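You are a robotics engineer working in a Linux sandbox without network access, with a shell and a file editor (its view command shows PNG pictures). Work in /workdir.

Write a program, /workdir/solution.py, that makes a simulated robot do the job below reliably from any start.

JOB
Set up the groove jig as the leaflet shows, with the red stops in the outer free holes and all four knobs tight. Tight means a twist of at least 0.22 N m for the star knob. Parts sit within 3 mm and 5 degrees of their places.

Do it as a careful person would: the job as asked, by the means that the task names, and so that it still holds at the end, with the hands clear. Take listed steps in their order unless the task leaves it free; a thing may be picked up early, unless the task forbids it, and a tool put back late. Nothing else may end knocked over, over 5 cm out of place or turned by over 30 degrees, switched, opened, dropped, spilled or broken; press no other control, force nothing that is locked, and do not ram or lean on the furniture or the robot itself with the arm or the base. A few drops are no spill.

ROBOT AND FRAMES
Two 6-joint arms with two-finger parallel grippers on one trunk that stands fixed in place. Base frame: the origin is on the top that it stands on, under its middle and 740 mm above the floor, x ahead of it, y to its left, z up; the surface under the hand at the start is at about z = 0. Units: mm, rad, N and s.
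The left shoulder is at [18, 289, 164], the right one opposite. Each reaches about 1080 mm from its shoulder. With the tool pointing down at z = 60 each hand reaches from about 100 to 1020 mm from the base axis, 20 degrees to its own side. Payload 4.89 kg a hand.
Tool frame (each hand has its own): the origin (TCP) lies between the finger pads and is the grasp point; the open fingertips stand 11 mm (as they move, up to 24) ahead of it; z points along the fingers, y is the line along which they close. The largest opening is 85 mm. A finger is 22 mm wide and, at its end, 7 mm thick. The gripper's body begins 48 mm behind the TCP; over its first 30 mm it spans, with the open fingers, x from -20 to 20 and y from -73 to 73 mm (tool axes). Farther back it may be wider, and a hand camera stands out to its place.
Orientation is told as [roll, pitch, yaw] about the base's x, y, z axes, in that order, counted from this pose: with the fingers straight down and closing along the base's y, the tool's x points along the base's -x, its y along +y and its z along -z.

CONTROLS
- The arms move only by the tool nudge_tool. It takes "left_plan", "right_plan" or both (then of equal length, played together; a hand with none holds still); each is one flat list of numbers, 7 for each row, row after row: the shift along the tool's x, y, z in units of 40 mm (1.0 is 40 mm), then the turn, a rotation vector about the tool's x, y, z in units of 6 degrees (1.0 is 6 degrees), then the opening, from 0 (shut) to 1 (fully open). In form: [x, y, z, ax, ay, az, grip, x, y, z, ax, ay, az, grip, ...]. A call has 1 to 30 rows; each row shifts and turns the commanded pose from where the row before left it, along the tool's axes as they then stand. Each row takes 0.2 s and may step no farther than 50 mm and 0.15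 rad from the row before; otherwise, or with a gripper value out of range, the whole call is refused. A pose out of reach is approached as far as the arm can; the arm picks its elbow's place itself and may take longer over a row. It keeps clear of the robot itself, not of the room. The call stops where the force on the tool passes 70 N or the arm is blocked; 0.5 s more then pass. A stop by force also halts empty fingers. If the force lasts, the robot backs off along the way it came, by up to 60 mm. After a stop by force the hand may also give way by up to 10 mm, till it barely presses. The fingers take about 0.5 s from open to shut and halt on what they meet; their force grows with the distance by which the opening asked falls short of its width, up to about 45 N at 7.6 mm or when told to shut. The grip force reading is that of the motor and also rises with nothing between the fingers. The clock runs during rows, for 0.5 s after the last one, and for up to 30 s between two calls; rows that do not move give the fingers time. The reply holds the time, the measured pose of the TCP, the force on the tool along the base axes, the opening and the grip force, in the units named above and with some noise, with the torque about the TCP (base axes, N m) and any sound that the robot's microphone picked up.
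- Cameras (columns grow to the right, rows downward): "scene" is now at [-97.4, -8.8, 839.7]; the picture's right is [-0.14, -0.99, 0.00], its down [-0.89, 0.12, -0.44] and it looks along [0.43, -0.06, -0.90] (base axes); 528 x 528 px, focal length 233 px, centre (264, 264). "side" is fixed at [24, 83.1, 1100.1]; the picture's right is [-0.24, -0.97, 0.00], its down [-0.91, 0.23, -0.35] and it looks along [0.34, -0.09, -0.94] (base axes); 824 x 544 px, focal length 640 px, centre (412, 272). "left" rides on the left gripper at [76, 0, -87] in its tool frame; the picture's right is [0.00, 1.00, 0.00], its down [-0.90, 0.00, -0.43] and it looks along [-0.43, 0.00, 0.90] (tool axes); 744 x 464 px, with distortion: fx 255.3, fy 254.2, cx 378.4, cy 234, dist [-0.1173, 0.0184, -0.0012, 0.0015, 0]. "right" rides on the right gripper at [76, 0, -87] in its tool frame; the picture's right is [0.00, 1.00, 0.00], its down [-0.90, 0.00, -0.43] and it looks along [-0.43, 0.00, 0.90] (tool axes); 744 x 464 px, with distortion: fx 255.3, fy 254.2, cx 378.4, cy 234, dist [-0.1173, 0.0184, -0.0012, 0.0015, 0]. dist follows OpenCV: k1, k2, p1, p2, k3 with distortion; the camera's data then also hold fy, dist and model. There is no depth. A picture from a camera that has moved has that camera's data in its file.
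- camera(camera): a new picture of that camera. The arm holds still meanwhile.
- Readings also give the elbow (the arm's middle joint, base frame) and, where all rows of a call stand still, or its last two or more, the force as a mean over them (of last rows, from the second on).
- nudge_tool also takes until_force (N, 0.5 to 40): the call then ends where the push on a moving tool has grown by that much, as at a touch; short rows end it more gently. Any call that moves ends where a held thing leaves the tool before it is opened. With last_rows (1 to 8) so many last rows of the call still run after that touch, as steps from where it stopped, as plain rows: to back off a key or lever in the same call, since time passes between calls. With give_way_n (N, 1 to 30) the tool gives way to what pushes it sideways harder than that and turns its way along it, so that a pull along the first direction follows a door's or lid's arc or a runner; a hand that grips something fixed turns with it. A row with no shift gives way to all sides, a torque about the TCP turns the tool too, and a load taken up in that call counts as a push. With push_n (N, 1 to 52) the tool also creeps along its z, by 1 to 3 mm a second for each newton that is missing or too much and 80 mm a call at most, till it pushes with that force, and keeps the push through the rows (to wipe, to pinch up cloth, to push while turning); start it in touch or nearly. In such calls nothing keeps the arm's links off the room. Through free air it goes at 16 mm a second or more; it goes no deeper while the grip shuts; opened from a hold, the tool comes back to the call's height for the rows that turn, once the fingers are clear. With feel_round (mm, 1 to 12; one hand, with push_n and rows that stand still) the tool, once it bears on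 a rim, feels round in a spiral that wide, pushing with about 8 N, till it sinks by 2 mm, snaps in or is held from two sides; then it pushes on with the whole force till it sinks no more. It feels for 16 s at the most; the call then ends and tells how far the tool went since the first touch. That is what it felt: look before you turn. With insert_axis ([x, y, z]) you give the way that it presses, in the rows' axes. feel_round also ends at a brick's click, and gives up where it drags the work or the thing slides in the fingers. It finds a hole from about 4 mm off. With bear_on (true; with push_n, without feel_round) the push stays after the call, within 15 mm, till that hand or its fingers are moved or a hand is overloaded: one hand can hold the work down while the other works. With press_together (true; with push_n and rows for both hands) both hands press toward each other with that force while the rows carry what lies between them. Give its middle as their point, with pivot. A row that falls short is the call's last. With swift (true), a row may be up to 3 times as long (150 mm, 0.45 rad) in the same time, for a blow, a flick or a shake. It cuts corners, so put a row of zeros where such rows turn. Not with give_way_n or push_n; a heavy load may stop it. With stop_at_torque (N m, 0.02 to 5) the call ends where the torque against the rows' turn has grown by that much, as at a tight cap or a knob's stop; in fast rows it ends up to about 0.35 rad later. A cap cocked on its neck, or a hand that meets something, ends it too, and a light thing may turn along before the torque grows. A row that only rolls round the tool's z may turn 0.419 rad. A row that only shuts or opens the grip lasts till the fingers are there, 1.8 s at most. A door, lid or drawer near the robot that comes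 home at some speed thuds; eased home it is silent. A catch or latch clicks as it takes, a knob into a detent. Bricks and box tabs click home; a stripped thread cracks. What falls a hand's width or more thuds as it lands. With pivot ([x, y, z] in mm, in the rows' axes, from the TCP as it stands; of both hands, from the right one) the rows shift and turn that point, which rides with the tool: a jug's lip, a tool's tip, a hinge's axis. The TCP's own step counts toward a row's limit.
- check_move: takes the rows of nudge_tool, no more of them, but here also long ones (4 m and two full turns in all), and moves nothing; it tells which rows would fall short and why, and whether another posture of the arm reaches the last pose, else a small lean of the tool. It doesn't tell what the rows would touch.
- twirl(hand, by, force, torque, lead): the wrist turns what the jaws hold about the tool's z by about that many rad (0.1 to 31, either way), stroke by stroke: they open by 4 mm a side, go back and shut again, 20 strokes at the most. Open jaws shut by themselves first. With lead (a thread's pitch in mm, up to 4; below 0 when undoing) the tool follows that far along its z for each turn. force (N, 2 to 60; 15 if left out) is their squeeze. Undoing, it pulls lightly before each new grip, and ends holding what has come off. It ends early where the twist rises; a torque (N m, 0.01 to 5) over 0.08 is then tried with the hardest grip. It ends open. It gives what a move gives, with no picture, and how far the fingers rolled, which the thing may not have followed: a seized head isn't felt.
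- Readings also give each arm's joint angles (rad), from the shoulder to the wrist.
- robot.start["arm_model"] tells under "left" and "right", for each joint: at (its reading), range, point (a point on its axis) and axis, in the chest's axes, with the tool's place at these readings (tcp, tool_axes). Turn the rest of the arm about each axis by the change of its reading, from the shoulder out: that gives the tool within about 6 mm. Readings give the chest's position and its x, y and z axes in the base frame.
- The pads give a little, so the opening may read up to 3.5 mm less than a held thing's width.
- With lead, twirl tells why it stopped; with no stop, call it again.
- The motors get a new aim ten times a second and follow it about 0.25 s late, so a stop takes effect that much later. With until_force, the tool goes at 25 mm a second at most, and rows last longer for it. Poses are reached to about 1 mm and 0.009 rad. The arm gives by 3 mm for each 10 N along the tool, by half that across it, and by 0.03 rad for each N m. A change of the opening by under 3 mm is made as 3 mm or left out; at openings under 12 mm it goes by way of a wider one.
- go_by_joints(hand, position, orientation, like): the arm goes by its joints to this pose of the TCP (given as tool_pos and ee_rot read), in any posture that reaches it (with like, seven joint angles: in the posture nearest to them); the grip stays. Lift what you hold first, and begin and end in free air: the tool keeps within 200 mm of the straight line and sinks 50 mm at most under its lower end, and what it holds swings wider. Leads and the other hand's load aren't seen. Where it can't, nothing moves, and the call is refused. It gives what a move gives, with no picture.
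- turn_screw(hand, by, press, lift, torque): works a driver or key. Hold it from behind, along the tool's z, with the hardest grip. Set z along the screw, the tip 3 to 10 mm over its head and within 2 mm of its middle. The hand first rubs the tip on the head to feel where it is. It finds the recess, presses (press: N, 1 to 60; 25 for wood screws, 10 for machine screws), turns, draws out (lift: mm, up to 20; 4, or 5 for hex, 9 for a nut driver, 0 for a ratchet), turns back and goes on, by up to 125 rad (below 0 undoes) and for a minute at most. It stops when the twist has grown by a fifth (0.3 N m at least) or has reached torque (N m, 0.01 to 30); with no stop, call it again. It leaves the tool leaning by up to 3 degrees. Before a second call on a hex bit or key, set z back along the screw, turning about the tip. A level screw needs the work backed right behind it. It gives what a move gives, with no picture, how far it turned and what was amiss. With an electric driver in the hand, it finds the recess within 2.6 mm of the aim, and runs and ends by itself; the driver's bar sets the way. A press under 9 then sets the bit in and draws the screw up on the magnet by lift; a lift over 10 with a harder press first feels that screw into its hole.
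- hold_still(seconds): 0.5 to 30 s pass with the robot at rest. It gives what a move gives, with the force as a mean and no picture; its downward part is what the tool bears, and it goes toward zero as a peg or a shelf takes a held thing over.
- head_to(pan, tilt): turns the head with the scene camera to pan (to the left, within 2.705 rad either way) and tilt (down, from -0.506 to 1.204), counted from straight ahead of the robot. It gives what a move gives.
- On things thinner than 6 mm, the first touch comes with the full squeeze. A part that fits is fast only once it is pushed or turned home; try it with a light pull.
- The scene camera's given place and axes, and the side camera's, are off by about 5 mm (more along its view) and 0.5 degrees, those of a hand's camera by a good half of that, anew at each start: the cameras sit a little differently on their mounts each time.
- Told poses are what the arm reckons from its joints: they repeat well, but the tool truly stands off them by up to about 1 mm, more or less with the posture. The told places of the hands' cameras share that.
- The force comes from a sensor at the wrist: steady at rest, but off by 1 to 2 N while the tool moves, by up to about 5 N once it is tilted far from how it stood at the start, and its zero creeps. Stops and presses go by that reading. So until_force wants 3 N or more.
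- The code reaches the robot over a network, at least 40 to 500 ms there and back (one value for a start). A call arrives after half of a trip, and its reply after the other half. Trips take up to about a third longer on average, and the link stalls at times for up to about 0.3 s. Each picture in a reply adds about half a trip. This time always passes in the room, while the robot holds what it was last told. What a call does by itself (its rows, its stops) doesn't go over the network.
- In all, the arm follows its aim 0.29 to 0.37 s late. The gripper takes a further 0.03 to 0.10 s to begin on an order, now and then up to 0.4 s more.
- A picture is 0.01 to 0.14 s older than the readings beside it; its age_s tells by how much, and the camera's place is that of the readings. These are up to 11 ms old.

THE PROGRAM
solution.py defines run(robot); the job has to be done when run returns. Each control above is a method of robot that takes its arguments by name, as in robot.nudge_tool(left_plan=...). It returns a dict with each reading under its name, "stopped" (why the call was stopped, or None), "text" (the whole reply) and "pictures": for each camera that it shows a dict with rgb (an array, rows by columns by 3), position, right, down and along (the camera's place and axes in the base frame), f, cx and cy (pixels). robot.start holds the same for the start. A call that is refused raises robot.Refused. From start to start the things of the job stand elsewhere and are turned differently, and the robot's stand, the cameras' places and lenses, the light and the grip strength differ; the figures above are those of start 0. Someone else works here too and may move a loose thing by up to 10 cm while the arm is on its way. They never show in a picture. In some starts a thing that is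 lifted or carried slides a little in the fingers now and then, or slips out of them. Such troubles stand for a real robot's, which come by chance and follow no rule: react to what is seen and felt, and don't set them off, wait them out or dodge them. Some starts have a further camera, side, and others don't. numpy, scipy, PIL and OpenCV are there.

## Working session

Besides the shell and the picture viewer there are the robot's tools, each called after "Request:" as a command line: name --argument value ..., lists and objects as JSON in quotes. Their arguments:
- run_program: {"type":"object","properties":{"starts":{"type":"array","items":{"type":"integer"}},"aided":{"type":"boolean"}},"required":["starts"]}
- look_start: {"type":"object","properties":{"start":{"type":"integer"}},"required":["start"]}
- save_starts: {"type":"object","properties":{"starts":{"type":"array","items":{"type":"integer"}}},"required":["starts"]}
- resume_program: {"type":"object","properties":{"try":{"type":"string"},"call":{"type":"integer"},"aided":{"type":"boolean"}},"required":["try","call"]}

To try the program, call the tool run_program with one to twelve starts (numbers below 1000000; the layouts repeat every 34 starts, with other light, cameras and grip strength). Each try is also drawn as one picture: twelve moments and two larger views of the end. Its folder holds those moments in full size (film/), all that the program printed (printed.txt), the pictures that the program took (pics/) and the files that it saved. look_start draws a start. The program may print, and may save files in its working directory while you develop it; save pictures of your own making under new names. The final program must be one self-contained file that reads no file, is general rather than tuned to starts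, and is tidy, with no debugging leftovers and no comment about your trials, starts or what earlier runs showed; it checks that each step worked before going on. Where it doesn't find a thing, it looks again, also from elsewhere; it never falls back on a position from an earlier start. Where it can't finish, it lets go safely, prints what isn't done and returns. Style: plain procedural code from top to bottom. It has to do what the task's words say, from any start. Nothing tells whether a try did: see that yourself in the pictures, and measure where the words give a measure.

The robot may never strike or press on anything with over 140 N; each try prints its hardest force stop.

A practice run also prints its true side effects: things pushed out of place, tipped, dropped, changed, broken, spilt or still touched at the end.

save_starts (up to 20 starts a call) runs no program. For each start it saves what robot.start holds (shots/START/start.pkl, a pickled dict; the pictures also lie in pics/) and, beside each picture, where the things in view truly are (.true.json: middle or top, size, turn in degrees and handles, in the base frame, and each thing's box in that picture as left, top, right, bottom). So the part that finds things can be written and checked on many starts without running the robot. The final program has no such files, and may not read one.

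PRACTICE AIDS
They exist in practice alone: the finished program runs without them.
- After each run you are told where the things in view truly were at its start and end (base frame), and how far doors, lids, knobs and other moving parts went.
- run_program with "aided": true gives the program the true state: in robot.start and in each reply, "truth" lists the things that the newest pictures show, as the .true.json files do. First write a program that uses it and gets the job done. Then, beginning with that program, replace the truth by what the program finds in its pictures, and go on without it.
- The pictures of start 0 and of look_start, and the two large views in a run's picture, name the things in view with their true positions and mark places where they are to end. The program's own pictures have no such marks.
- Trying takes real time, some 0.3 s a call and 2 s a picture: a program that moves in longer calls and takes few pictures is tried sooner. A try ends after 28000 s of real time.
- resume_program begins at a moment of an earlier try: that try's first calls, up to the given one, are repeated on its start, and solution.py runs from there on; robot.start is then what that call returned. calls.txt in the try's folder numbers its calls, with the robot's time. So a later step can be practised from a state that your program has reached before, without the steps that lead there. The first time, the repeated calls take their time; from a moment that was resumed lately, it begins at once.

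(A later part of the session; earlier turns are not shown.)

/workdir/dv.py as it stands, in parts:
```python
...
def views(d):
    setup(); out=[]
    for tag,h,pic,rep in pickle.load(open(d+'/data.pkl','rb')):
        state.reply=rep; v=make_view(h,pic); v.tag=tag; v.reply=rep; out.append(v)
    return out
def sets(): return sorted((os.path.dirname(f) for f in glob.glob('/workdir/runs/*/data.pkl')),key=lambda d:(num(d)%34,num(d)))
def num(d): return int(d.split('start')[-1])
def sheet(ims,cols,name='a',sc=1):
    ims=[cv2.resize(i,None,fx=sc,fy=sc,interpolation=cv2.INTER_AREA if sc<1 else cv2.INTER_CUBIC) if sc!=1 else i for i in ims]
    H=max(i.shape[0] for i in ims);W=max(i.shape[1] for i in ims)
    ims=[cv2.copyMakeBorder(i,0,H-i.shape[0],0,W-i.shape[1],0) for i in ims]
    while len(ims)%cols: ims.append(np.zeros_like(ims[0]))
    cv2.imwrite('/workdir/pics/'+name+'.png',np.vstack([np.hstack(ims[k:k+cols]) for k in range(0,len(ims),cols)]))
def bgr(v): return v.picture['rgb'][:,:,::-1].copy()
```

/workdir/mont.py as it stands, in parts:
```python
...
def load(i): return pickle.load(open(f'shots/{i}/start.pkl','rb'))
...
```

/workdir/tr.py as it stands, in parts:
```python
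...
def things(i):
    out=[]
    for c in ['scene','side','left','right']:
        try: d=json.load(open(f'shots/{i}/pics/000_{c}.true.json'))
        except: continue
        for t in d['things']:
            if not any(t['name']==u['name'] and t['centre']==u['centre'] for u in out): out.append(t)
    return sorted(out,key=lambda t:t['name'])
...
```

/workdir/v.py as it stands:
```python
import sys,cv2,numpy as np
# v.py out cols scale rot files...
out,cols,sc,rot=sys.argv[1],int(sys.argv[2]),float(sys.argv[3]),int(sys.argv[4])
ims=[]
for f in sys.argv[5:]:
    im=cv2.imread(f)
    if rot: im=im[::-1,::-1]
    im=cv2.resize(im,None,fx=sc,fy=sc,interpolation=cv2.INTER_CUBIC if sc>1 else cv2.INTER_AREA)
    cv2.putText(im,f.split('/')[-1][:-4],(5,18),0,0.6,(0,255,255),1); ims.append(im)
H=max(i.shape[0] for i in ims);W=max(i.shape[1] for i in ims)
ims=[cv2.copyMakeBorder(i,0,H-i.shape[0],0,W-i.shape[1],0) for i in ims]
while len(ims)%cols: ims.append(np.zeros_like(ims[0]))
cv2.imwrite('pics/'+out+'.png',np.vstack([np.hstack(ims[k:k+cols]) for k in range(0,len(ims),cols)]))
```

```bash
cd /workdir && ls && cat mk.sh && wc -l src/*.py && cat src/a_head.py src/b_geom.py
```

```text
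__pycache__
base.py
chkM.pkl
chkfit.py
dv.py
geo.py
kin.py
leafmap.py
lib.py
mk.sh
mont.py
pics
plates.json
runs
shots
solution.py
src
start0
t_collect.py
t_init.py
tr.py
v.py
#!/bin/bash
cd /workdir; cat src/*.py > lib.py; cat lib.py $@ > solution.py; python3 -m py_compile solution.py
   43 src/a_head.py
  259 src/b_geom.py
  175 src/c_move.py
  129 src/d_cam.py
  606 total
"""Set up the groove jig: battens, drawer front, index pins, guide rails, star knobs, end stops.

Lengths are in mm and angles in rad. A pose is a 4 x 4 matrix in the robot's base frame.
A part's frame has its origin in the middle of its underside, x along it and z up.
"""
from itertools import product
from types import SimpleNamespace

import cv2
import numpy as np
from scipy.ndimage import map_coordinates
from scipy.optimize import least_squares
from scipy.spatial.transform import Rotation

# The parts: length, width and height, and where their holes lie along them.
SIZE = {"plate": (360, 200, 18), "batten": (180, 36, 19), "front": (262, 52, 18),
        "rail": (340, 38, 10), "stop": (156, 18, 16), "pin": (18, 18, 58),
        "knob": (35, 32, 24), "holder": (180, 144, 22)}
HOLES = {"batten": (-61, 61), "front": (-117, 117), "rail": (-150, -92, -55, 55, 92, 150),
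         "stop": ()}
HOLE_RADIUS = 4.4
PEG_LENGTH, PEG_PITCH = 9, 61
PIN_SHAFT = 28

# The jig and its bench, in the frame of the base plate (x away from the robot, y to its left).
STUDS = ((61, 150), (-61, 150), (61, -150), (-61, -150))
STUD_TOP = 58
PIN_HOLES = ((0, 117), (0, -117))
PLATE_SCREWS = ((90, 100), (-90, 100), (90, -100), (-90, -100))
BACK_WALL, SIDE_WALL, BENCH_LEFT, BENCH_FRONT = 354, -620, 620, -446
HOLDER_AT = (150, -306)
LEAFLET_PROFILE = ((-96, 0), (55, 265), (96, 0))
LEAFLET_WIDTH = 420

# The robot.
HANDS = ("left", "right")
SIDE = {"left": -1, "right": 1}
UPPER_ARM, FOREARM, WRIST_OFFSET, WRIST_LINK, WRIST_TO_TCP = 425, 392, 134, 100, 242
MAX_ROLL, MAX_OPENING = 2.9, 85
CAMERA_AT = np.array([76.0, 0.0, -87.0])
UP = np.array([0.0, 0.0, 1.0])

state = SimpleNamespace()


# ---------------------------------------------------------------- geometry

def shift(x=0.0, y=0.0, z=0.0):
    pose = np.eye(4)
    pose[:3, 3] = x, y, z
    return pose


def turn(x=0.0, y=0.0, z=0.0):
    pose = np.eye(4)
    pose[:3, :3] = Rotation.from_rotvec([x, y, z]).as_matrix()
    return pose


def flat_pose(x, y, z, yaw):
    return shift(x, y, z) @ turn(z=yaw)


def tool_pose(position, yaw, lean=0.0):
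    """Fingers down, turned by yaw, then leaned about the line along which they close."""
    return flat_pose(*position, yaw) @ turn(y=np.pi + lean)


def apply(pose, points):
    return np.asarray(points, float) @ np.swapaxes(pose[..., :3, :3], -1, -2) + (
        pose[..., None, :3, 3] if pose.ndim > 2 else pose[:3, 3])


def inverse(pose):
    return np.linalg.inv(pose)


def unit(vector):
    return vector / np.linalg.norm(vector, axis=-1, keepdims=True)


def dot(a, b):
    return (a * b).sum(-1)


def yaw_of(pose):
    return np.arctan2(pose[1, 0], pose[0, 0])


def distance(a, b):
    return np.linalg.norm(a[:3, 3] - b[:3, 3])


def angle_between(a, b):
    return Rotation.from_matrix(a[:3, :3].T @ b[:3, :3]).magnitude()


def chain(start, end, count):
    """Evenly spaced points from start to end, along the last axis but one."""
    share = np.linspace(0, 1, count)[:, None]
    return start[..., None, :] * (1 - share) + end[..., None, :] * share


def box(pose, low, high):
    low, high = np.array(low, float), np.array(high, float)
    return pose @ shift(*(low + high) / 2), (high - low) / 2


def part_box(kind, pose):
    length, width, height = SIZE[kind]
    return box(pose, (-length / 2, -width / 2, 0), (length / 2, width / 2, height))


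def middle(kind, pose):
    return apply(pose, [0, 0, SIZE[kind][2] / 2])


def box_gap(boxes, centres, radii):
    """Least gap between the boxes and the spheres, for each set of spheres."""
    gap = np.full(centres.shape[:-2], np.inf)
    for pose, half in boxes:
        beyond = np.abs((centres - pose[:3, 3]) @ pose[:3, :3]) - half
        outside = np.linalg.norm(np.maximum(beyond, 0), axis=-1)
        gap = np.minimum(gap, (outside + np.minimum(beyond.max(-1), 0) - radii).min(-1))
    return gap


def point_gaps(a, b):
    squares = dot(a, a)[..., :, None] + dot(b, b)[..., None, :] - 2 * a @ np.swapaxes(b, -1, -2)
    return np.sqrt(np.maximum(squares, 0))


# ---------------------------------------------------------------- the robot's shape

def wrist_axes(hand, position, along):
    """The arm's forward and sideways directions and the axis of its middle wrist joint."""
    reach = (position - WRIST_TO_TCP * along - state.shoulder[hand])[..., :2]
    radius = np.maximum(np.linalg.norm(reach, axis=-1), WRIST_OFFSET)
    heading = np.arctan2(reach[..., 1], reach[..., 0]) - SIDE[hand] * np.arcsin(WRIST_OFFSET / radius)
    forward = np.stack([np.cos(heading), np.sin(heading), 0 * heading], -1)
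    left = np.cross(UP, forward)
    return forward, SIDE[hand] * left, unit(np.cross(along, left))


def wrist_roll(hand, poses):
    along = poses[..., :3, 2]
    axis = wrist_axes(hand, poses[..., :3, 3], along)[2]
    ahead = -poses[..., :3, 0]
    return np.arctan2(dot(ahead, np.cross(axis, along)), dot(ahead, axis))


def pose_with_roll(hand, position, along, roll):
    axis = wrist_axes(hand, position, along)[2]
    x = -(np.cos(roll)[..., None] * axis + np.sin(roll)[..., None] * np.cross(axis, along))
    poses = np.tile(np.eye(4), position.shape[:-1] + (1, 1))
    poses[..., :3, :] = np.stack([x, np.cross(along, x), along, position], -1)
    return poses


def arm_spheres(hand, poses):
    """Spheres that fill the arm at these tool poses, and how far it is from its own limits."""
    position, along = poses[:, :3, 3], poses[:, :3, 2]
    forward, inward, axis = wrist_axes(hand, position, along)
    shoulder = np.broadcast_to(state.shoulder[hand], position.shape)
    wrist3 = position - WRIST_TO_TCP * along
    wrist2 = wrist3 - WRIST_LINK * axis
    wrist1 = wrist2 - (WRIST_OFFSET - 7) * inward
    out, rise = dot(wrist1 - shoulder, forward), (wrist1 - shoulder)[:, 2]
    span = np.hypot(out, rise)
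    lift = np.arctan2(rise, out) + np.arccos(np.clip(
        (UPPER_ARM ** 2 + span ** 2 - FOREARM ** 2) / (2 * UPPER_ARM * span), -1, 1))
    elbow = shoulder + UPPER_ARM * (np.cos(lift)[:, None] * forward + np.sin(lift)[:, None] * UP)
    # Each link: its spheres, their radius, and the room that the controller keeps round it.
    links = [(chain(shoulder * [1, 1, 0], shoulder - 100 * UP, 2), 75, 90),
             (chain(shoulder - 70 * UP, shoulder + 15 * UP, 3), 62, 66),
             (chain(shoulder, shoulder + 150 * inward, 4), 62, 68),
             (chain(shoulder + 138 * inward, elbow + 138 * inward, 12), 52, 75),
             (chain(elbow + 150 * inward, elbow + 15 * inward, 4), 62, 62),
             (chain(elbow + 7 * inward, wrist1, 11), 42, 64),
             (chain(wrist1 - 20 * inward, wrist2, 5), 43, None),
             (chain(wrist2 - 20 * axis, wrist3, 4), 43, None),
             (chain(wrist3 - 20 * along, position - 130 * along, 5), 42, None)]
    tool = np.array([[0, 0, -242, 95], [0, 0, -190, 95], [0, 0, -142, 92], [0, 0, -105, 78],
                     [0, 0, -70, 78], [0, 45, -65, 52], [0, -45, -65, 52], [0, 30, 10, 27],
                     [0, -30, 10, 27], [*CAMERA_AT, 42]])
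    tool_centres = apply(poses, tool[:, :3])
    slack = [span - 162, UPPER_ARM + FOREARM - 25 - span, 200 * (MAX_ROLL - np.abs(wrist_roll(hand, poses))),
             200 * (0.9 - np.abs(dot(along, inward))), 200 * (forward[:, 0] + 0.8)]
    slack += [(point_gaps(centres, tool_centres) - tool[:, 3]).min((1, 2)) - room
              for centres, _, room in links if room]
    return (np.concatenate([link[0] for link in links], 1),
            np.concatenate([np.full(link[0].shape[1], float(link[1])) for link in links]),
            np.min(slack, 0))


def fingertip(opening):
    """How far the fingertips stand ahead of the TCP."""
    return 11 + 57 * (np.cos(np.arcsin(opening / 114 - 0.105)) - 0.766)


def gripper_spheres(opening):
    """Rows of x, y, z and radius in the tool frame: fingers, links, body and camera."""
    tip, half = fingertip(opening), opening / 2
    spheres = [(0, 0, -100, 38), (0, 0, -130, 38), (0, 0, -68, 20), (55, 0, -122, 14)]
    for side in (-1, 1):
        spheres += [(x, side * (half + 3.7), tip - back, 3.7)
                    for x in (-7.5, 0, 7.5) for back in (3.7, 11, 18, 26, 33)]
        knuckle, root = np.array([half + 25, tip - 51]), np.array([half + 8, tip - 40])
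        joints = np.vstack([chain(root, knuckle, 3), chain(root, np.array([13, -77]), 4)[1:],
                            chain(knuckle, np.array([56 + opening / 14, -63 - opening / 3.5]), 4)[1:]])
        spheres += [(x, side * y, z, 8) for y, z in joints for x in (-10, 0, 10)]
        spheres.append((0, side * 24, -68, 20))
    return np.array(spheres + [(81, 0, -99, 29)], float)


def part_spheres(kind):
    """Rows of x, y, z and radius that fill a part, in its own frame."""
    length, width, height = SIZE[kind]
    if kind == "pin":
        return np.array([(0, 0, z, 4) for z in (4, 12, 20)] + [(0, 0, z, 9) for z in (37, 49)], float)
    radius = min(width, height) / 2
    spheres = [(x, y, radius, radius)
               for x in np.linspace(radius - length / 2, length / 2 - radius, int(length / 16) + 1)
               for y in {radius - width / 2, width / 2 - radius}]
    if kind == "stop":
        spheres += [(x, 0, 4 - PEG_LENGTH, 4) for x in (-PEG_PITCH, PEG_PITCH)]
    return np.array(spheres, float)


def load_spheres(kind, in_hand):
    spheres = part_spheres(kind)
    return np.c_[apply(in_hand, spheres[:, :3]), spheres[:, 3]]


def body_spheres(hand):
    """The whole arm and its gripper as they stand now."""
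    pose = measured_pose(hand)
    centres, radii, _ = arm_spheres(hand, pose[None])
    gripper = gripper_spheres(measured_opening(hand))
    return np.vstack([centres[0], apply(pose, gripper[:, :3])]), np.r_[radii, gripper[:, 3]]


# ---------------------------------------------------------------- the room's shape

def leaflet_boxes():
    if state.leaflet is None:
        return [box(np.eye(4), (440, -400, 0), (800, 350, 270))]
    boxes = []
    for (x0, z0), (x1, z1) in zip(LEAFLET_PROFILE, LEAFLET_PROFILE[1:]):
        panel = state.leaflet @ shift(x0, 0, z0) @ turn(y=-np.arctan2(z1 - z0, x1 - x0))
        boxes.append(box(panel, (0, -LEAFLET_WIDTH / 2, -6), (np.hypot(x1 - x0, z1 - z0), LEAFLET_WIDTH / 2, 1)))
    return boxes


def room_boxes():
    """What no link may touch: the head's pole, the leaflet and the walls."""
    boxes = [box(np.eye(4), (-150, -55, 0), (70, 55, 110)),
             box(np.eye(4), (-220, -50, 0), (-10, 50, 950))] + leaflet_boxes()
    if state.plate is not None:
        boxes += [box(state.plate, (BACK_WALL, -2000, 0), (2000, 2000, 2000)),
                  box(state.plate, (-2000, -2000, 0), (2000, SIDE_WALL, 2000))]
    return boxes


def holder_pose():
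    return state.plate @ shift(*HOLDER_AT)


def bench_boxes(skip=None):
    """The bench and what stands on it, but for one thing."""
    boxes = [box(np.eye(4), (-2000, -2000, -500), (2000, 2000, 0))]
    if state.plate is not None:
        boxes += [part_box("plate", state.plate @ turn(z=np.pi / 2)), part_box("holder", holder_pose())]
        boxes += [box(state.plate, (x - 4, y - 4, 0), (x + 4, y + 4, STUD_TOP)) for x, y in STUDS]
    return boxes + [part_box(thing.kind, thing.pose) for thing in state.loose + state.fitted
                    if thing is not skip]


def other(hand):
    return HANDS[hand == "left"]


def arm_room(hand, poses, alone=False):
    """Gap that the arm's links keep to the room, to the other arm and to the arm's own limits."""
    centres, radii, slack = arm_spheres(hand, poses)
    moving = radii < 75
    floor = (centres[:, -25:, 2] - radii[-25:]).min(1) - 70
    gap = np.minimum(np.minimum(box_gap(room_boxes(), centres[:, moving], radii[moving]), floor), slack + 10)
    if alone:
        return gap
    rest, rest_radii = body_spheres(other(hand))
    centres = np.concatenate([centres, apply(poses, [CAMERA_AT, (0, 40, -30), (0, -40, -30)])], 1)
    between = point_gaps(centres, rest) - np.r_[radii, 40, 40, 40][:, None] - rest_radii
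    return np.minimum(gap, between.min((1, 2)) - 35)


def tool_room(poses, spheres, boxes):
    """Gap that spheres riding on the tool keep to the boxes."""
    centres = apply(poses, spheres[:, :3])
    low, high = centres.min((0, 1)), centres.max((0, 1))
    near = [b for b in boxes if box_gap([b], (low + high)[None] / 2, np.linalg.norm(high - low) / 2) < 70]
    return np.minimum(box_gap(near, centres, spheres[:, 3]), 30)
```

```bash
cd /workdir && cat src/c_move.py src/d_cam.py t_init.py t_collect.py dv.py tr.py
```

```text
# ---------------------------------------------------------------- moving

def measured_pose(hand):
    pose = shift(*state.reply[hand + "_tool_pos"])
    pose[:3, :3] = Rotation.from_euler("xyz", state.reply[hand + "_ee_rot"]).as_matrix()
    return pose @ turn(y=np.pi)


def measured_opening(hand):
    return float(np.clip(state.reply[hand + "_opening"], 0, MAX_OPENING))


def straight(start, end, step=40.0, angle=0.12):
    """Poses on the straight way from start (left out) to end."""
    spin = Rotation.from_matrix(start[:3, :3].T @ end[:3, :3]).as_rotvec()
    count = int(np.ceil(max(distance(start, end) / step, np.linalg.norm(spin) / angle, 1)))
    share = np.arange(1, count + 1)[:, None] / count
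    poses = np.tile(np.eye(4), (count, 1, 1))
    poses[:, :3, :3] = start[:3, :3] @ Rotation.from_rotvec(share * spin).as_matrix()
    poses[:, :3, 3] = start[:3, 3] + share * (end[:3, 3] - start[:3, 3])
    return poses


def rows_for(hand, poses):
    rows, before = [], state.aim[hand]
    for pose in poses:
        step = inverse(before) @ pose
        spin = Rotation.from_matrix(step[:3, :3]).as_rotvec()
        rows += [*step[:3, 3] / 40, *spin / np.radians(6), state.grip[hand] / MAX_OPENING]
        before = pose
    return [float(value) for value in rows]


def follow(hand, poses, **options):
    """Run the tool through the poses. Returns why it was stopped, or None."""
    for first in range(0, len(poses), 30):
        batch = poses[first:first + 30]
        state.reply = state.robot.nudge_tool(**{hand + "_plan": rows_for(hand, batch)}, **options)
        reached = measured_pose(hand)
        if state.reply["stopped"] or distance(reached, batch[-1]) > 15:
            state.aim[hand] = reached
            return state.reply["stopped"] or "fell short"
        state.aim[hand] = batch[-1]
    return None


def retrack(hand):
    """In free air the commanded pose is the measured one, but for the arm's small play."""
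    reached = measured_pose(hand)
    if distance(reached, state.aim[hand]) > 1.0:
        state.aim[hand] = shift(*(reached[:3, 3] - state.aim[hand][:3, 3])) @ state.aim[hand]
    if angle_between(reached, state.aim[hand]) > 0.009:
        state.aim[hand] = state.aim[hand].copy()
        state.aim[hand][:3, :3] = reached[:3, :3]


def move_straight(hand, pose, step=25.0, **options):
    return follow(hand, straight(state.aim[hand], pose, step, step / 250), **options)


def set_grip(hand, opening):
    state.grip[hand] = float(np.clip(opening, 0, MAX_OPENING))
    follow(hand, [state.aim[hand]] * 2)
    return measured_opening(hand)


def sweep(hand, start, end):
    """Poses from start (left out) to end, turning the wrist the way that its joint allows."""
    ends = np.array([start, end])
    rolls = wrist_roll(hand, ends)
    count = int(max(distance(start, end) / 36, (abs(rolls[1] - rolls[0]) + np.linalg.norm(
        end[:3, 2] - start[:3, 2])) / 0.12)) + 1
    while True:
        poses = pose_with_roll(hand, chain(start[:3, 3], end[:3, 3], count + 1),
                               unit(chain(start[:3, 2], end[:3, 2], count + 1)),
                               np.linspace(*rolls, count + 1))
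        spins = Rotation.from_matrix(np.swapaxes(poses[:-1, :3, :3], 1, 2) @ poses[1:, :3, :3])
        if spins.magnitude().max() < 0.135 or count > 90:
            return poses[1:]
        count += 1 + count // 6


def riding_spheres(hand):
    spheres = gripper_spheres(max(measured_opening(hand), state.grip[hand]))
    held = state.held[hand]
    return spheres if held is None else np.vstack([spheres, load_spheres(held.kind, held.in_hand)])


def free_way(hand, poses, start, goal, margin=14.0):
    """Whether the poses are clear; near its ends a way may be as tight as they are."""
    ends = np.array([start, goal])
    away = np.linalg.norm(poses[:, None, :3, 3] - ends[:, :3, 3], axis=-1)
    spheres, boxes = riding_spheres(hand), room_boxes() + bench_boxes()
    if state.held[hand] is not None:
        load = load_spheres(state.held[hand].kind, state.held[hand].in_hand)
        centres, radii, _ = arm_spheres(hand, poses)
        if (point_gaps(centres, apply(poses, load[:, :3])) - radii[:, None] - load[:, 3]).min() < 8:
            return False
    for room, wanted in ((lambda p: arm_room(hand, p), 10.0), (lambda p: tool_room(p, spheres, boxes), margin)):
        gaps = room(np.concatenate([ends, poses]))
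        if (gaps[2:] < np.minimum(wanted, (gaps[:2] - 2 + 0.1 * away).min(1))).any():
            return False
    return True


def candidate_ways(hand, start, goal):
    """Lists of poses to pass through: first the plain ways, then random detours."""
    def raised(pose, height, backwards=0.0):
        return shift(z=max(height - pose[2, 3], 0)) @ pose @ shift(z=-backwards)

    yield []
    for height in (130, 170, 230, 300, 370):
        yield [raised(start, height), raised(goal, height)]
    for _ in range(300):
        height = state.random.uniform(120, 380)
        heading = SIDE[hand] * state.random.uniform(-0.6, 1.3)
        place = state.shoulder[hand] * [1, 1, 0] + height * UP + state.random.uniform(290, 480) * np.array(
            [np.cos(heading), np.sin(heading), 0])
        roll = np.clip(wrist_roll(hand, np.array([start, goal])) @ state.random.dirichlet([0.5, 0.5])
                       + state.random.normal(0, 0.4), -MAX_ROLL, MAX_ROLL)
        ends = [raised(pose, state.random.uniform(0, height), state.random.uniform(0, 60)) for pose in (start, goal)]
        yield [ends[0], pose_with_roll(hand, place, -UP, np.array(roll)), ends[1]]


def controller_agrees(hand, poses):
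    poses = poses[::-1][::len(poses) // 30 + 1][::-1]
    try:
        return "fall short" not in state.robot.check_move(**{hand + "_plan": rows_for(hand, poses)})["text"]
    except state.robot.Refused:
        return False


def plan_way(hand, goal):
    start, refusals = state.aim[hand], 0
    for stops in candidate_ways(hand, start, goal):
        corners = [start] + stops + [goal]
        legs = [sweep(hand, a, b) for a, b in zip(corners, corners[1:])
                if b is goal or distance(a, b) > 1 or angle_between(a, b) > 0.01]
        poses = np.concatenate(legs)
        if max(map(len, legs)) < 90 and free_way(hand, poses, start, goal):
            if controller_agrees(hand, poses):
                return poses
            refusals += 1
            if refusals > 5:
                break
    return None


def rest_pose(hand):
    return tool_pose((400, -SIDE[hand] * (330 if hand == "right" else 460), 290), 0.0)


def make_room(hand):
    """Take this arm out of the other one's way."""
    if distance(state.aim[hand], rest_pose(hand)) < 20 or state.held[hand] is not None:
        return False
    poses = plan_way(hand, rest_pose(hand))
    return poses is not None and follow(hand, poses) is None


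def travel(hand, goal):
    """Go to the goal through free air. Returns whether the tool got there."""
    retrack(hand)
    if arm_room(hand, straight(state.aim[hand], goal)).min() < arm_room(
            hand, straight(state.aim[hand], goal), alone=True).min().clip(max=10):
        make_room(other(hand))
    poses = plan_way(hand, goal)
    if poses is None and make_room(other(hand)):
        poses = plan_way(hand, goal)
    if poses is None or follow(hand, poses):
        return False
    retrack(hand)
    return distance(state.aim[hand], goal) < 4 and angle_between(state.aim[hand], goal) < 0.04


# ---------------------------------------------------------------- pictures

def pixel_rays(picture, pixels):
    matrix = np.array([[picture["f"], 0, picture["cx"]], [0, picture["fy"], picture["cy"]], [0, 0, 1]])
    flat = cv2.undistortPointsIter(np.asarray(pixels, float).reshape(-1, 1, 2), matrix,
                                   np.asarray(picture["dist"], float), None, None, (3, 40, 1e-8))[:, 0]
    return unit(np.c_[flat, np.ones(len(flat))])


def camera_pose(view):
    return view.told @ state.mount[view.hand]


def project(view, points, camera=None):
    """Column, row and distance of each point in the picture."""
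    picture = view.picture
    local = apply(inverse(camera_pose(view) if camera is None else camera), points)
    depth = np.maximum(local[..., 2], 1e-3)
    x, y = np.clip(local[..., 0] / depth, -4, 4), np.clip(local[..., 1] / depth, -4, 4)
    k1, k2, p1, p2 = picture["dist"][:4]
    r2 = x * x + y * y
    scale = 1 + r2 * (k1 + k2 * r2)
    return np.stack([(x * scale + 2 * p1 * x * y + p2 * (r2 + 2 * x * x)) * picture["f"] + picture["cx"],
                     (y * scale + p1 * (r2 + 2 * y * y) + 2 * p2 * x * y) * picture["fy"] + picture["cy"],
                     np.linalg.norm(local, axis=-1)], -1)


def sphere_depth(origin, rays, centres, radii):
    """Distance along each ray to the first sphere that it meets."""
    offsets = centres - origin
    keep = np.linalg.norm(offsets, axis=1) > radii
    along = rays @ offsets[keep].T
    inside = radii[keep] ** 2 - dot(offsets, offsets)[keep] + along ** 2
    return np.where((inside > 0) & (along > 0), along - np.sqrt(np.abs(inside)), np.inf).min(1)


def box_depth(origin, rays, boxes):
    """Distance along each ray to the first box that it meets."""
    depth = np.full(len(rays), np.inf)
    for pose, half in boxes:
        start, way = apply(inverse(pose), origin), rays @ pose[:3, :3] + 1e-9
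        faces = np.sort([(-half - start) / way, (half - start) / way], axis=0)
        enter, leave = faces[0].max(1), faces[1].min(1)
        depth = np.where((enter < leave) & (enter > 0), np.minimum(depth, enter), depth)
    return depth


def make_view(hand, picture):
    """A picture with its camera's pose and a coarse map of where the robot blocks the view."""
    told = shift(*picture["position"])
    told[:3, :3] = Rotation.from_matrix(np.c_[picture["right"], picture["down"], picture["along"]]).as_matrix()
    view = SimpleNamespace(hand=hand, picture=picture, told=told, tool=measured_pose(hand))
    height, width = picture["rgb"].shape[:2]
    grid = np.mgrid[2:height:4, 2:width:4][::-1].transpose(1, 2, 0)
    rays = pixel_rays(picture, grid) @ told[:3, :3].T
    own, own_radii = body_spheres(hand)
    rest, rest_radii = body_spheres(other(hand))
    own_radii = own_radii + np.where(own_radii > 40, 10, 1.5)
    depth = sphere_depth(told[:3, 3], rays, np.vstack([own, rest]), np.r_[own_radii, rest_radii + 12])
    view.depth = depth.reshape(grid.shape[:2])
    view.log = np.log(cv2.GaussianBlur(picture["rgb"].astype(np.float32), (0, 0), 0.6) + 6)
    return view


def take_view(hand):
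    return make_view(hand, state.robot.camera(camera=hand)["pictures"][hand])


def in_sight(view, spots):
    """Whether projected points lie in the picture with no part of the robot before them."""
    height, width = view.log.shape[:2]
    u, v = spots[..., 0], spots[..., 1]
    inside = (u > 2) & (u < width - 3) & (v > 2) & (v < height - 3)
    row, column = np.clip(v / 4, 0, view.depth.shape[0] - 1), np.clip(u / 4, 0, view.depth.shape[1] - 1)
    return inside & (view.depth[row.astype(int), column.astype(int)] > spots[..., 2])


def viewing_poses(hand, target, height):
    """Tool poses from which the hand's camera sees the target well, the best first."""
    poses, costs = [], []
    for yaw, lean, slant in product(np.arange(-np.pi, np.pi, np.pi / 6), (0, -0.3, 0.3, 0.6), (0.2, 0.45)):
        pose = tool_pose((0, 0, 0), yaw, lean)
        sight = pose[:3, :3] @ [-np.sin(slant), 0, np.cos(slant)]
        pose[:3, 3] = target - sight * height / -sight[2] - pose[:3, :3] @ CAMERA_AT
        poses.append(pose)
        costs.append(0.5 * abs(lean) + 2 * np.arccos(-sight[2]) ** 2 + 0.2 * slant)
    poses = np.array(poses)
    costs += 0.1 * np.abs(wrist_roll(hand, poses) - wrist_roll(hand, state.aim[hand]))
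    clear = (arm_room(hand, poses, alone=True) > 12) & (
        tool_room(poses, riding_spheres(hand), room_boxes() + bench_boxes()) > 15)
    centres, radii, _ = arm_spheres(hand, poses)
    around = target + 0.2 * height * np.array([(0, 0, 0), (1, 0, 0), (-1, 0, 0), (0, 1, 0), (0, -1, 0)])
    for index in np.flatnonzero(clear):
        eye = apply(poses[index], CAMERA_AT)
        rays, reach = unit(around - eye), np.linalg.norm(around - eye, axis=1)
        depth = np.minimum(sphere_depth(eye, rays, centres[index, 2:], radii[2:]), box_depth(eye, rays, room_boxes()))
        costs[index] += (depth < reach - 10) @ [3, 0.3, 0.3, 0.3, 0.3]
    return [poses[index] for index in np.argsort(costs) if clear[index]]


def look_at(hand, target, height):
    """A picture of the target from about that far above it, or None where the hand can't get there."""
    for pose in viewing_poses(hand, np.asarray(target, float), height)[:4]:
        if travel(hand, pose):
            return take_view(hand)
    return None


def plan_map(view, frame, low, high, cell):
    """The picture laid onto the x-y plane of a frame: log colours, what is in sight, and the points."""
    x, y = np.meshgrid(np.arange(low[0], high[0], cell), np.arange(low[1], high[1], cell), indexing="ij")
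    points = apply(frame, np.stack([x, y, 0 * x], -1))
    spots = project(view, points)
    maps = spots.astype(np.float32)
    return cv2.remap(view.log, maps[..., 0], maps[..., 1], cv2.INTER_LINEAR), in_sight(view, spots), points


def bench_colour(view):
    """The bench is grey and fills most of the picture: it gives the colour cast and the exposure."""
    colours, seen, points = plan_map(view, np.eye(4), (60, -700), (700, 650), 6)
    eye = camera_pose(view)[:3, 3]
    colours = colours[seen & (np.linalg.norm(points - eye, axis=-1) < 2.2 * eye[2] + 100)]
    tint = colours - colours[:, 1:2]
    grey = (np.abs(tint[:, 0]) < 0.25) & (np.abs(tint[:, 2]) < 0.3)
    for reach in (0.15, 0.08):
        grey = np.abs(tint - np.median(tint[grey], axis=0)).max(1) < reach
    return np.median(colours[grey], axis=0)

import pickle
def begin0(robot):
    state.robot, state.reply = robot, robot.start
    state.shoulder = {h: np.array([60,-420*SIDE[h],164.]) for h in HANDS}
    state.aim = {h: measured_pose(h) for h in HANDS}
    state.grip = {h: 85. for h in HANDS}; state.held = {h: None for h in HANDS}
    state.mount = {h: np.eye(4) for h in HANDS}
    state.plate = state.leaflet = None; state.loose, state.fitted = [], []
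    state.random = np.random.default_rng(0)

import os,json,time
def run(robot):
    begin0(robot); t0=time.time()
    n=int(os.getcwd().split('start')[-1]); px,py=json.load(open('/workdir/plates.json'))[str(n%34)]
    data=[]
    def keep(tag,v):
        if v is None: print(tag,'NO VIEW'); return
        data.append((tag,v.hand,v.picture,{k:x for k,x in state.reply.items() if k!='pictures'}))
    for h in HANDS: move_straight(h,shift(z=max(0,345-state.aim[h][2,3]))@state.aim[h])
    keep('first',look_at('left',(370,20,0),470))
    state.plate=shift(px,py)
    lf=[t for t in robot.start['truth'] if t['name']=='leaflet'][0]
    state.leaflet=flat_pose(*lf['centre'][:2],0,np.radians(lf['yaw']+90))
    for h in HANDS:
        for x,z,roll,lean in ((-20,120,0,0),(-20,120,1.6,0),(-20,120,-1.6,0),(-30,170,-2.7,0),(-60,170,0,.4),(0,120,0,-.35)):
            p=apply(state.plate,(x,0,z)); f=wrist_axes(h,p,-UP)[0]
            T=tool_pose(p,roll*1+np.arctan2(f[1],f[0]) if roll else 0,lean)
            if travel(h,T): keep('cal',take_view(h))
            else: print('no cal',h,x,z,roll,lean)
        spots={'left':[(px+90,py+400),(220,py+380)],'right':[(200,-130),(230,-400),(220,py-520),(px+80,py-460),(px+250,py-380)]}[h]
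        for s in spots: keep('survey',look_at(h,(*s,0),330))
    pickle.dump(data,open('data.pkl','wb')); print(len(data),time.time()-t0,time.process_time())
import pickle,glob,json,os,cv2,numpy as np,re
import lib
from lib import *
PL=json.load(open('/workdir/plates.json'))
def setup():
    state.shoulder = {h: np.array([60,-420*SIDE[h],164.]) for h in HANDS}
    state.grip = {h: 85. for h in HANDS}; state.held = {h: None for h in HANDS}
    state.mount = {h: np.eye(4) for h in HANDS}
    state.plate = state.leaflet = None; state.loose, state.fitted = [], []
    state.random = np.random.default_rng(0)
def views(d):
    setup(); out=[]
    for tag,h,pic,rep in pickle.load(open(d+'/data.pkl','rb')):
        state.reply=rep; v=make_view(h,pic); v.tag=tag; v.reply=rep; out.append(v)
    return out
def sets(): return sorted((os.path.dirname(f) for f in glob.glob('/workdir/runs/*/data.pkl')),key=lambda d:(num(d)%34,num(d)))
def num(d): return int(d.split('start')[-1])
def sheet(ims,cols,name='a',sc=1):
    ims=[cv2.resize(i,None,fx=sc,fy=sc,interpolation=cv2.INTER_AREA if sc<1 else cv2.INTER_CUBIC) if sc!=1 else i for i in ims]
    H=max(i.shape[0] for i in ims);W=max(i.shape[1] for i in ims)
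    ims=[cv2.copyMakeBorder(i,0,H-i.shape[0],0,W-i.shape[1],0) for i in ims]
    while len(ims)%cols: ims.append(np.zeros_like(ims[0]))
    cv2.imwrite('/workdir/pics/'+name+'.png',np.vstack([np.hstack(ims[k:k+cols]) for k in range(0,len(ims),cols)]))
def bgr(v): return v.picture['rgb'][:,:,::-1].copy()
import json,glob
def things(i):
    out=[]
    for c in ['scene','side','left','right']:
        try: d=json.load(open(f'shots/{i}/pics/000_{c}.true.json'))
        except: continue
        for t in d['things']:
            if not any(t['name']==u['name'] and t['centre']==u['centre'] for u in out): out.append(t)
    return sorted(out,key=lambda t:t['name'])
if __name__=='__main__':
    for nm in ['end stop','index pin','star knob','jig batten','guide rail','drawer front','leaflet']:
        print(nm)
        for i in range(34):
            print(i,' | '.join('%d %d %d y%d t%s'%(*t['centre'],t['yaw'],t['tilt'])+(' '+str([int(v) for v in t['size']]) if (nm in('end stop',) and t['tilt']) or i==0 else '') for t in things(i) if t['name']==nm))
    print(set(t['name'] for i in range(34) for t in things(i)))
```

```bash
cd /workdir && cat runs/010_start57/calls.txt | cut -c1-220 | head -80; cat runs/010_start57/printed.txt; ls runs/010_start57 runs/010_start57/film; cat plates.json; nproc; free -g
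```

```text
1 1.5 s nudge_tool
2 3.2 s nudge_tool
3 3.6 s check_move
4 6.5 s nudge_tool
5 7.0 s camera
6 7.8 s check_move
7 10.4 s nudge_tool
8 10.8 s camera
9 11.6 s check_move
10 14.7 s nudge_tool
11 15.0 s camera
12 15.8 s check_move
13 22.2 s nudge_tool
14 22.7 s camera
15 23.3 s check_move
16 26.4 s nudge_tool
17 26.8 s camera
18 27.6 s check_move
19 34.6 s nudge_tool
20 35.1 s camera
21 35.7 s check_move
22 38.4 s nudge_tool
23 38.8 s camera
24 39.5 s check_move
25 43.2 s nudge_tool
26 43.6 s camera
27 44.3 s check_move
28 47.0 s nudge_tool
29 47.4 s camera
30 48.1 s check_move
31 51.9 s nudge_tool
32 52.3 s camera
33 53.1 s check_move
34 58.1 s nudge_tool
35 58.6 s camera
36 59.3 s check_move
37 65.8 s nudge_tool
38 66.2 s camera
39 66.9 s check_move
40 70.0 s nudge_tool
41 70.3 s camera
42 71.0 s check_move
43 76.3 s nudge_tool
44 76.7 s camera
45 77.4 s check_move
46 80.0 s nudge_tool
47 80.5 s camera
48 81.2 s check_move
49 84.0 s nudge_tool
50 84.6 s camera
51 85.3 s check_move
52 89.3 s nudge_tool
53 89.7 s camera
54 90.3 s check_move
55 91.8 s nudge_tool
56 92.2 s camera
57 92.8 s check_move
58 95.5 s nudge_tool
59 95.9 s camera
60 96.5 s check_move
61 98.4 s nudge_tool
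62 98.8 s check_move
63 100.9 s nudge_tool
64 101.3 s check_move
65 104.0 s nudge_tool
66 104.5 s check_move
67 107.7 s nudge_tool
survey NO VIEW
19 75.5976791381836 2.372521985
runs/010_start57:
calls.txt
data.pkl
film
film.png
pics
printed.txt
solution.py

runs/010_start57/film:
00_0s.png
01_12s.png
02_22s.png
03_35s.png
04_43s.png
05_58s.png
06_66s.png
07_76s.png
08_84s.png
09_95s.png
10_101s.png
11_108s.png
{"0": [346, -30], "1": [396, -80], "2": [346, 70], "3": [346, 70], "4": [396, -80], "5": [346, 20], "6": [396, 20], "7": [396, 20], "8": [396, -80], "9": [396, 20], "10": [396, 20], "11": [396, 70], "12": [396, 20], "13": [396, -80], "14": [396, 20], "15": [346, 70], "16": [346, -30], "17": [346, -130], "18": [396, 20], "19": [346, 70], "20": [396, 70], "21": [396, 20], "22": [396, 20], "23": [396, 70], "24": [396, 20], "25": [396, 20], "26": [396, -80], "27": [396, 20], "28": [346, -30], "29": [396, 20], "30": [396, 20], "31": [346, 70], "32": [396, -80], "33": [346, 20]}2
               total        used        free      shared  buff/cache   available
Mem:               3           0           3           0           0           3
Swap:              0           0           0
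```

View /workdir/start0/pics/000_scene.png

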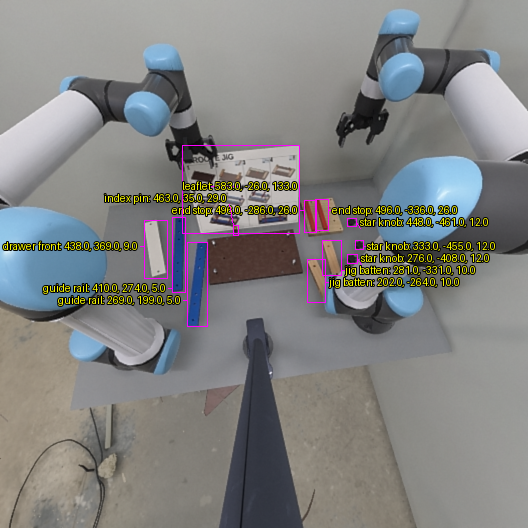

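```bash
cd /workdir && python3 v.py a 3 0.7 0 runs/010_start57/film/09_95s.png runs/010_start57/film/10_101s.png runs/010_start57/film/11_108s.png; python3 - <<'E'
import json,tr
PL=json.load(open('plates.json'))
for i in range(34):
    st=[t for t in tr.things(i) if t['name']=='end stop']
    lf=[t for t in tr.things(i) if t['name']=='leaflet'][0]
    print(i,PL[str(i)],[ (t['centre'][0]-150,t['centre'][1]+256) for t in st], lf['centre'][0]-237,lf['centre'][1]-4)
E
```

```text
0 [346, -30] [(346.0, -30.0), (346.0, -80.0)] 346.0 -30.0
1 [396, -80] [(396.0, -80.0), (396.0, -130.0)] 396.0 -80.0
2 [346, 70] [(320.0, 406.0), (313.0, 77.0)] 346.0 70.0
3 [346, 70] [(346.0, 70.0), (346.0, 20.0)] 343.0 59.0
4 [396, -80] [(370.0, 21.0), (396.0, -130.0)] 392.0 -80.0
5 [346, 20] [(346.0, 20.0), (346.0, -30.0)] 334.0 21.0
6 [396, 20] [(396.0, 20.0), (396.0, -30.0)] 374.0 65.0
7 [396, 20] [(396.0, 20.0), (396.0, -30.0)] 391.0 27.0
8 [396, -80] [(396.0, -80.0), (340.0, -282.0)] 391.0 -61.0
9 [396, 20] [(396.0, 20.0), (396.0, -30.0)] 381.0 23.0
10 [396, 20] [(396.0, 20.0), (396.0, -30.0)] 389.0 28.0
11 [396, 70] [(396.0, 70.0), (396.0, 20.0)] 363.0 48.0
12 [396, 20] [(396.0, 20.0), (396.0, -30.0)] 396.0 20.0
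13 [396, -80] [(396.0, -80.0), (396.0, -130.0)] 396.0 -80.0
14 [396, 20] [(508.0, -107.0), (380.0, -143.0)] 390.0 14.0
15 [346, 70] [(346.0, 70.0), (346.0, 20.0)] 346.0 70.0
16 [346, -30] [(346.0, -30.0), (346.0, -80.0)] 346.0 -30.0
17 [346, -130] [(346.0, -130.0), (346.0, -180.0)] 319.0 -151.0
18 [396, 20] [(396.0, 20.0), (396.0, -30.0)] 396.0 20.0
19 [346, 70] [(346.0, 70.0), (346.0, 20.0)] 329.0 64.0
20 [396, 70] [(396.0, 70.0), (396.0, 20.0)] 396.0 70.0
21 [396, 20] [(396.0, 20.0), (396.0, -30.0)] 389.0 54.0
22 [396, 20] [(277.0, 68.0), (396.0, -30.0)] 396.0 20.0
23 [396, 70] [(346.0, 70.0), (346.0, 20.0)] 311.0 58.0
24 [396, 20] [(396.0, 20.0), (396.0, -30.0)] 374.0 14.0
25 [396, 20] [(396.0, 20.0), (396.0, -30.0)] 393.0 17.0
26 [396, -80] [(396.0, -80.0), (396.0, -130.0)] 386.0 -61.0
27 [396, 20] [(396.0, 20.0), (396.0, -30.0)] 381.0 31.0
28 [346, -30] [(346.0, -30.0), (346.0, -80.0)] 338.0 11.0
29 [396, 20] [(396.0, 20.0), (396.0, -30.0)] 382.0 -1.0
30 [396, 20] [(396.0, 20.0), (396.0, -30.0)] 360.0 45.0
31 [346, 70] [(346.0, 70.0), (346.0, 20.0)] 340.0 61.0
32 [396, -80] [(396.0, -80.0), (396.0, -130.0)] 388.0 -57.0
33 [346, 20] [(346.0, 20.0), (346.0, -30.0)] 331.0 33.0
```

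View /workdir/pics/a.png

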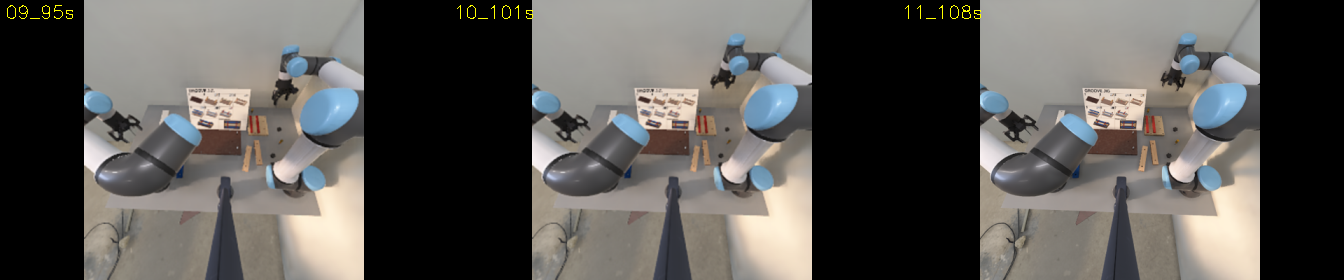

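```bash
cd /workdir && python3 - <<'E'
import json
PL=json.load(open('plates.json')); PL['23']=[346,70]; json.dump(PL,open('plates.json','w'))
from dv import *
ims=[]
for d in sets():
    v=views(d)[0]; im=bgr(v); cv2.putText(im,str(num(d)),(5,20),0,0.7,(0,255,255),2); ims.append(im)
sheet(ims,4,'a',0.62)
E
```

```text
(no output)
```

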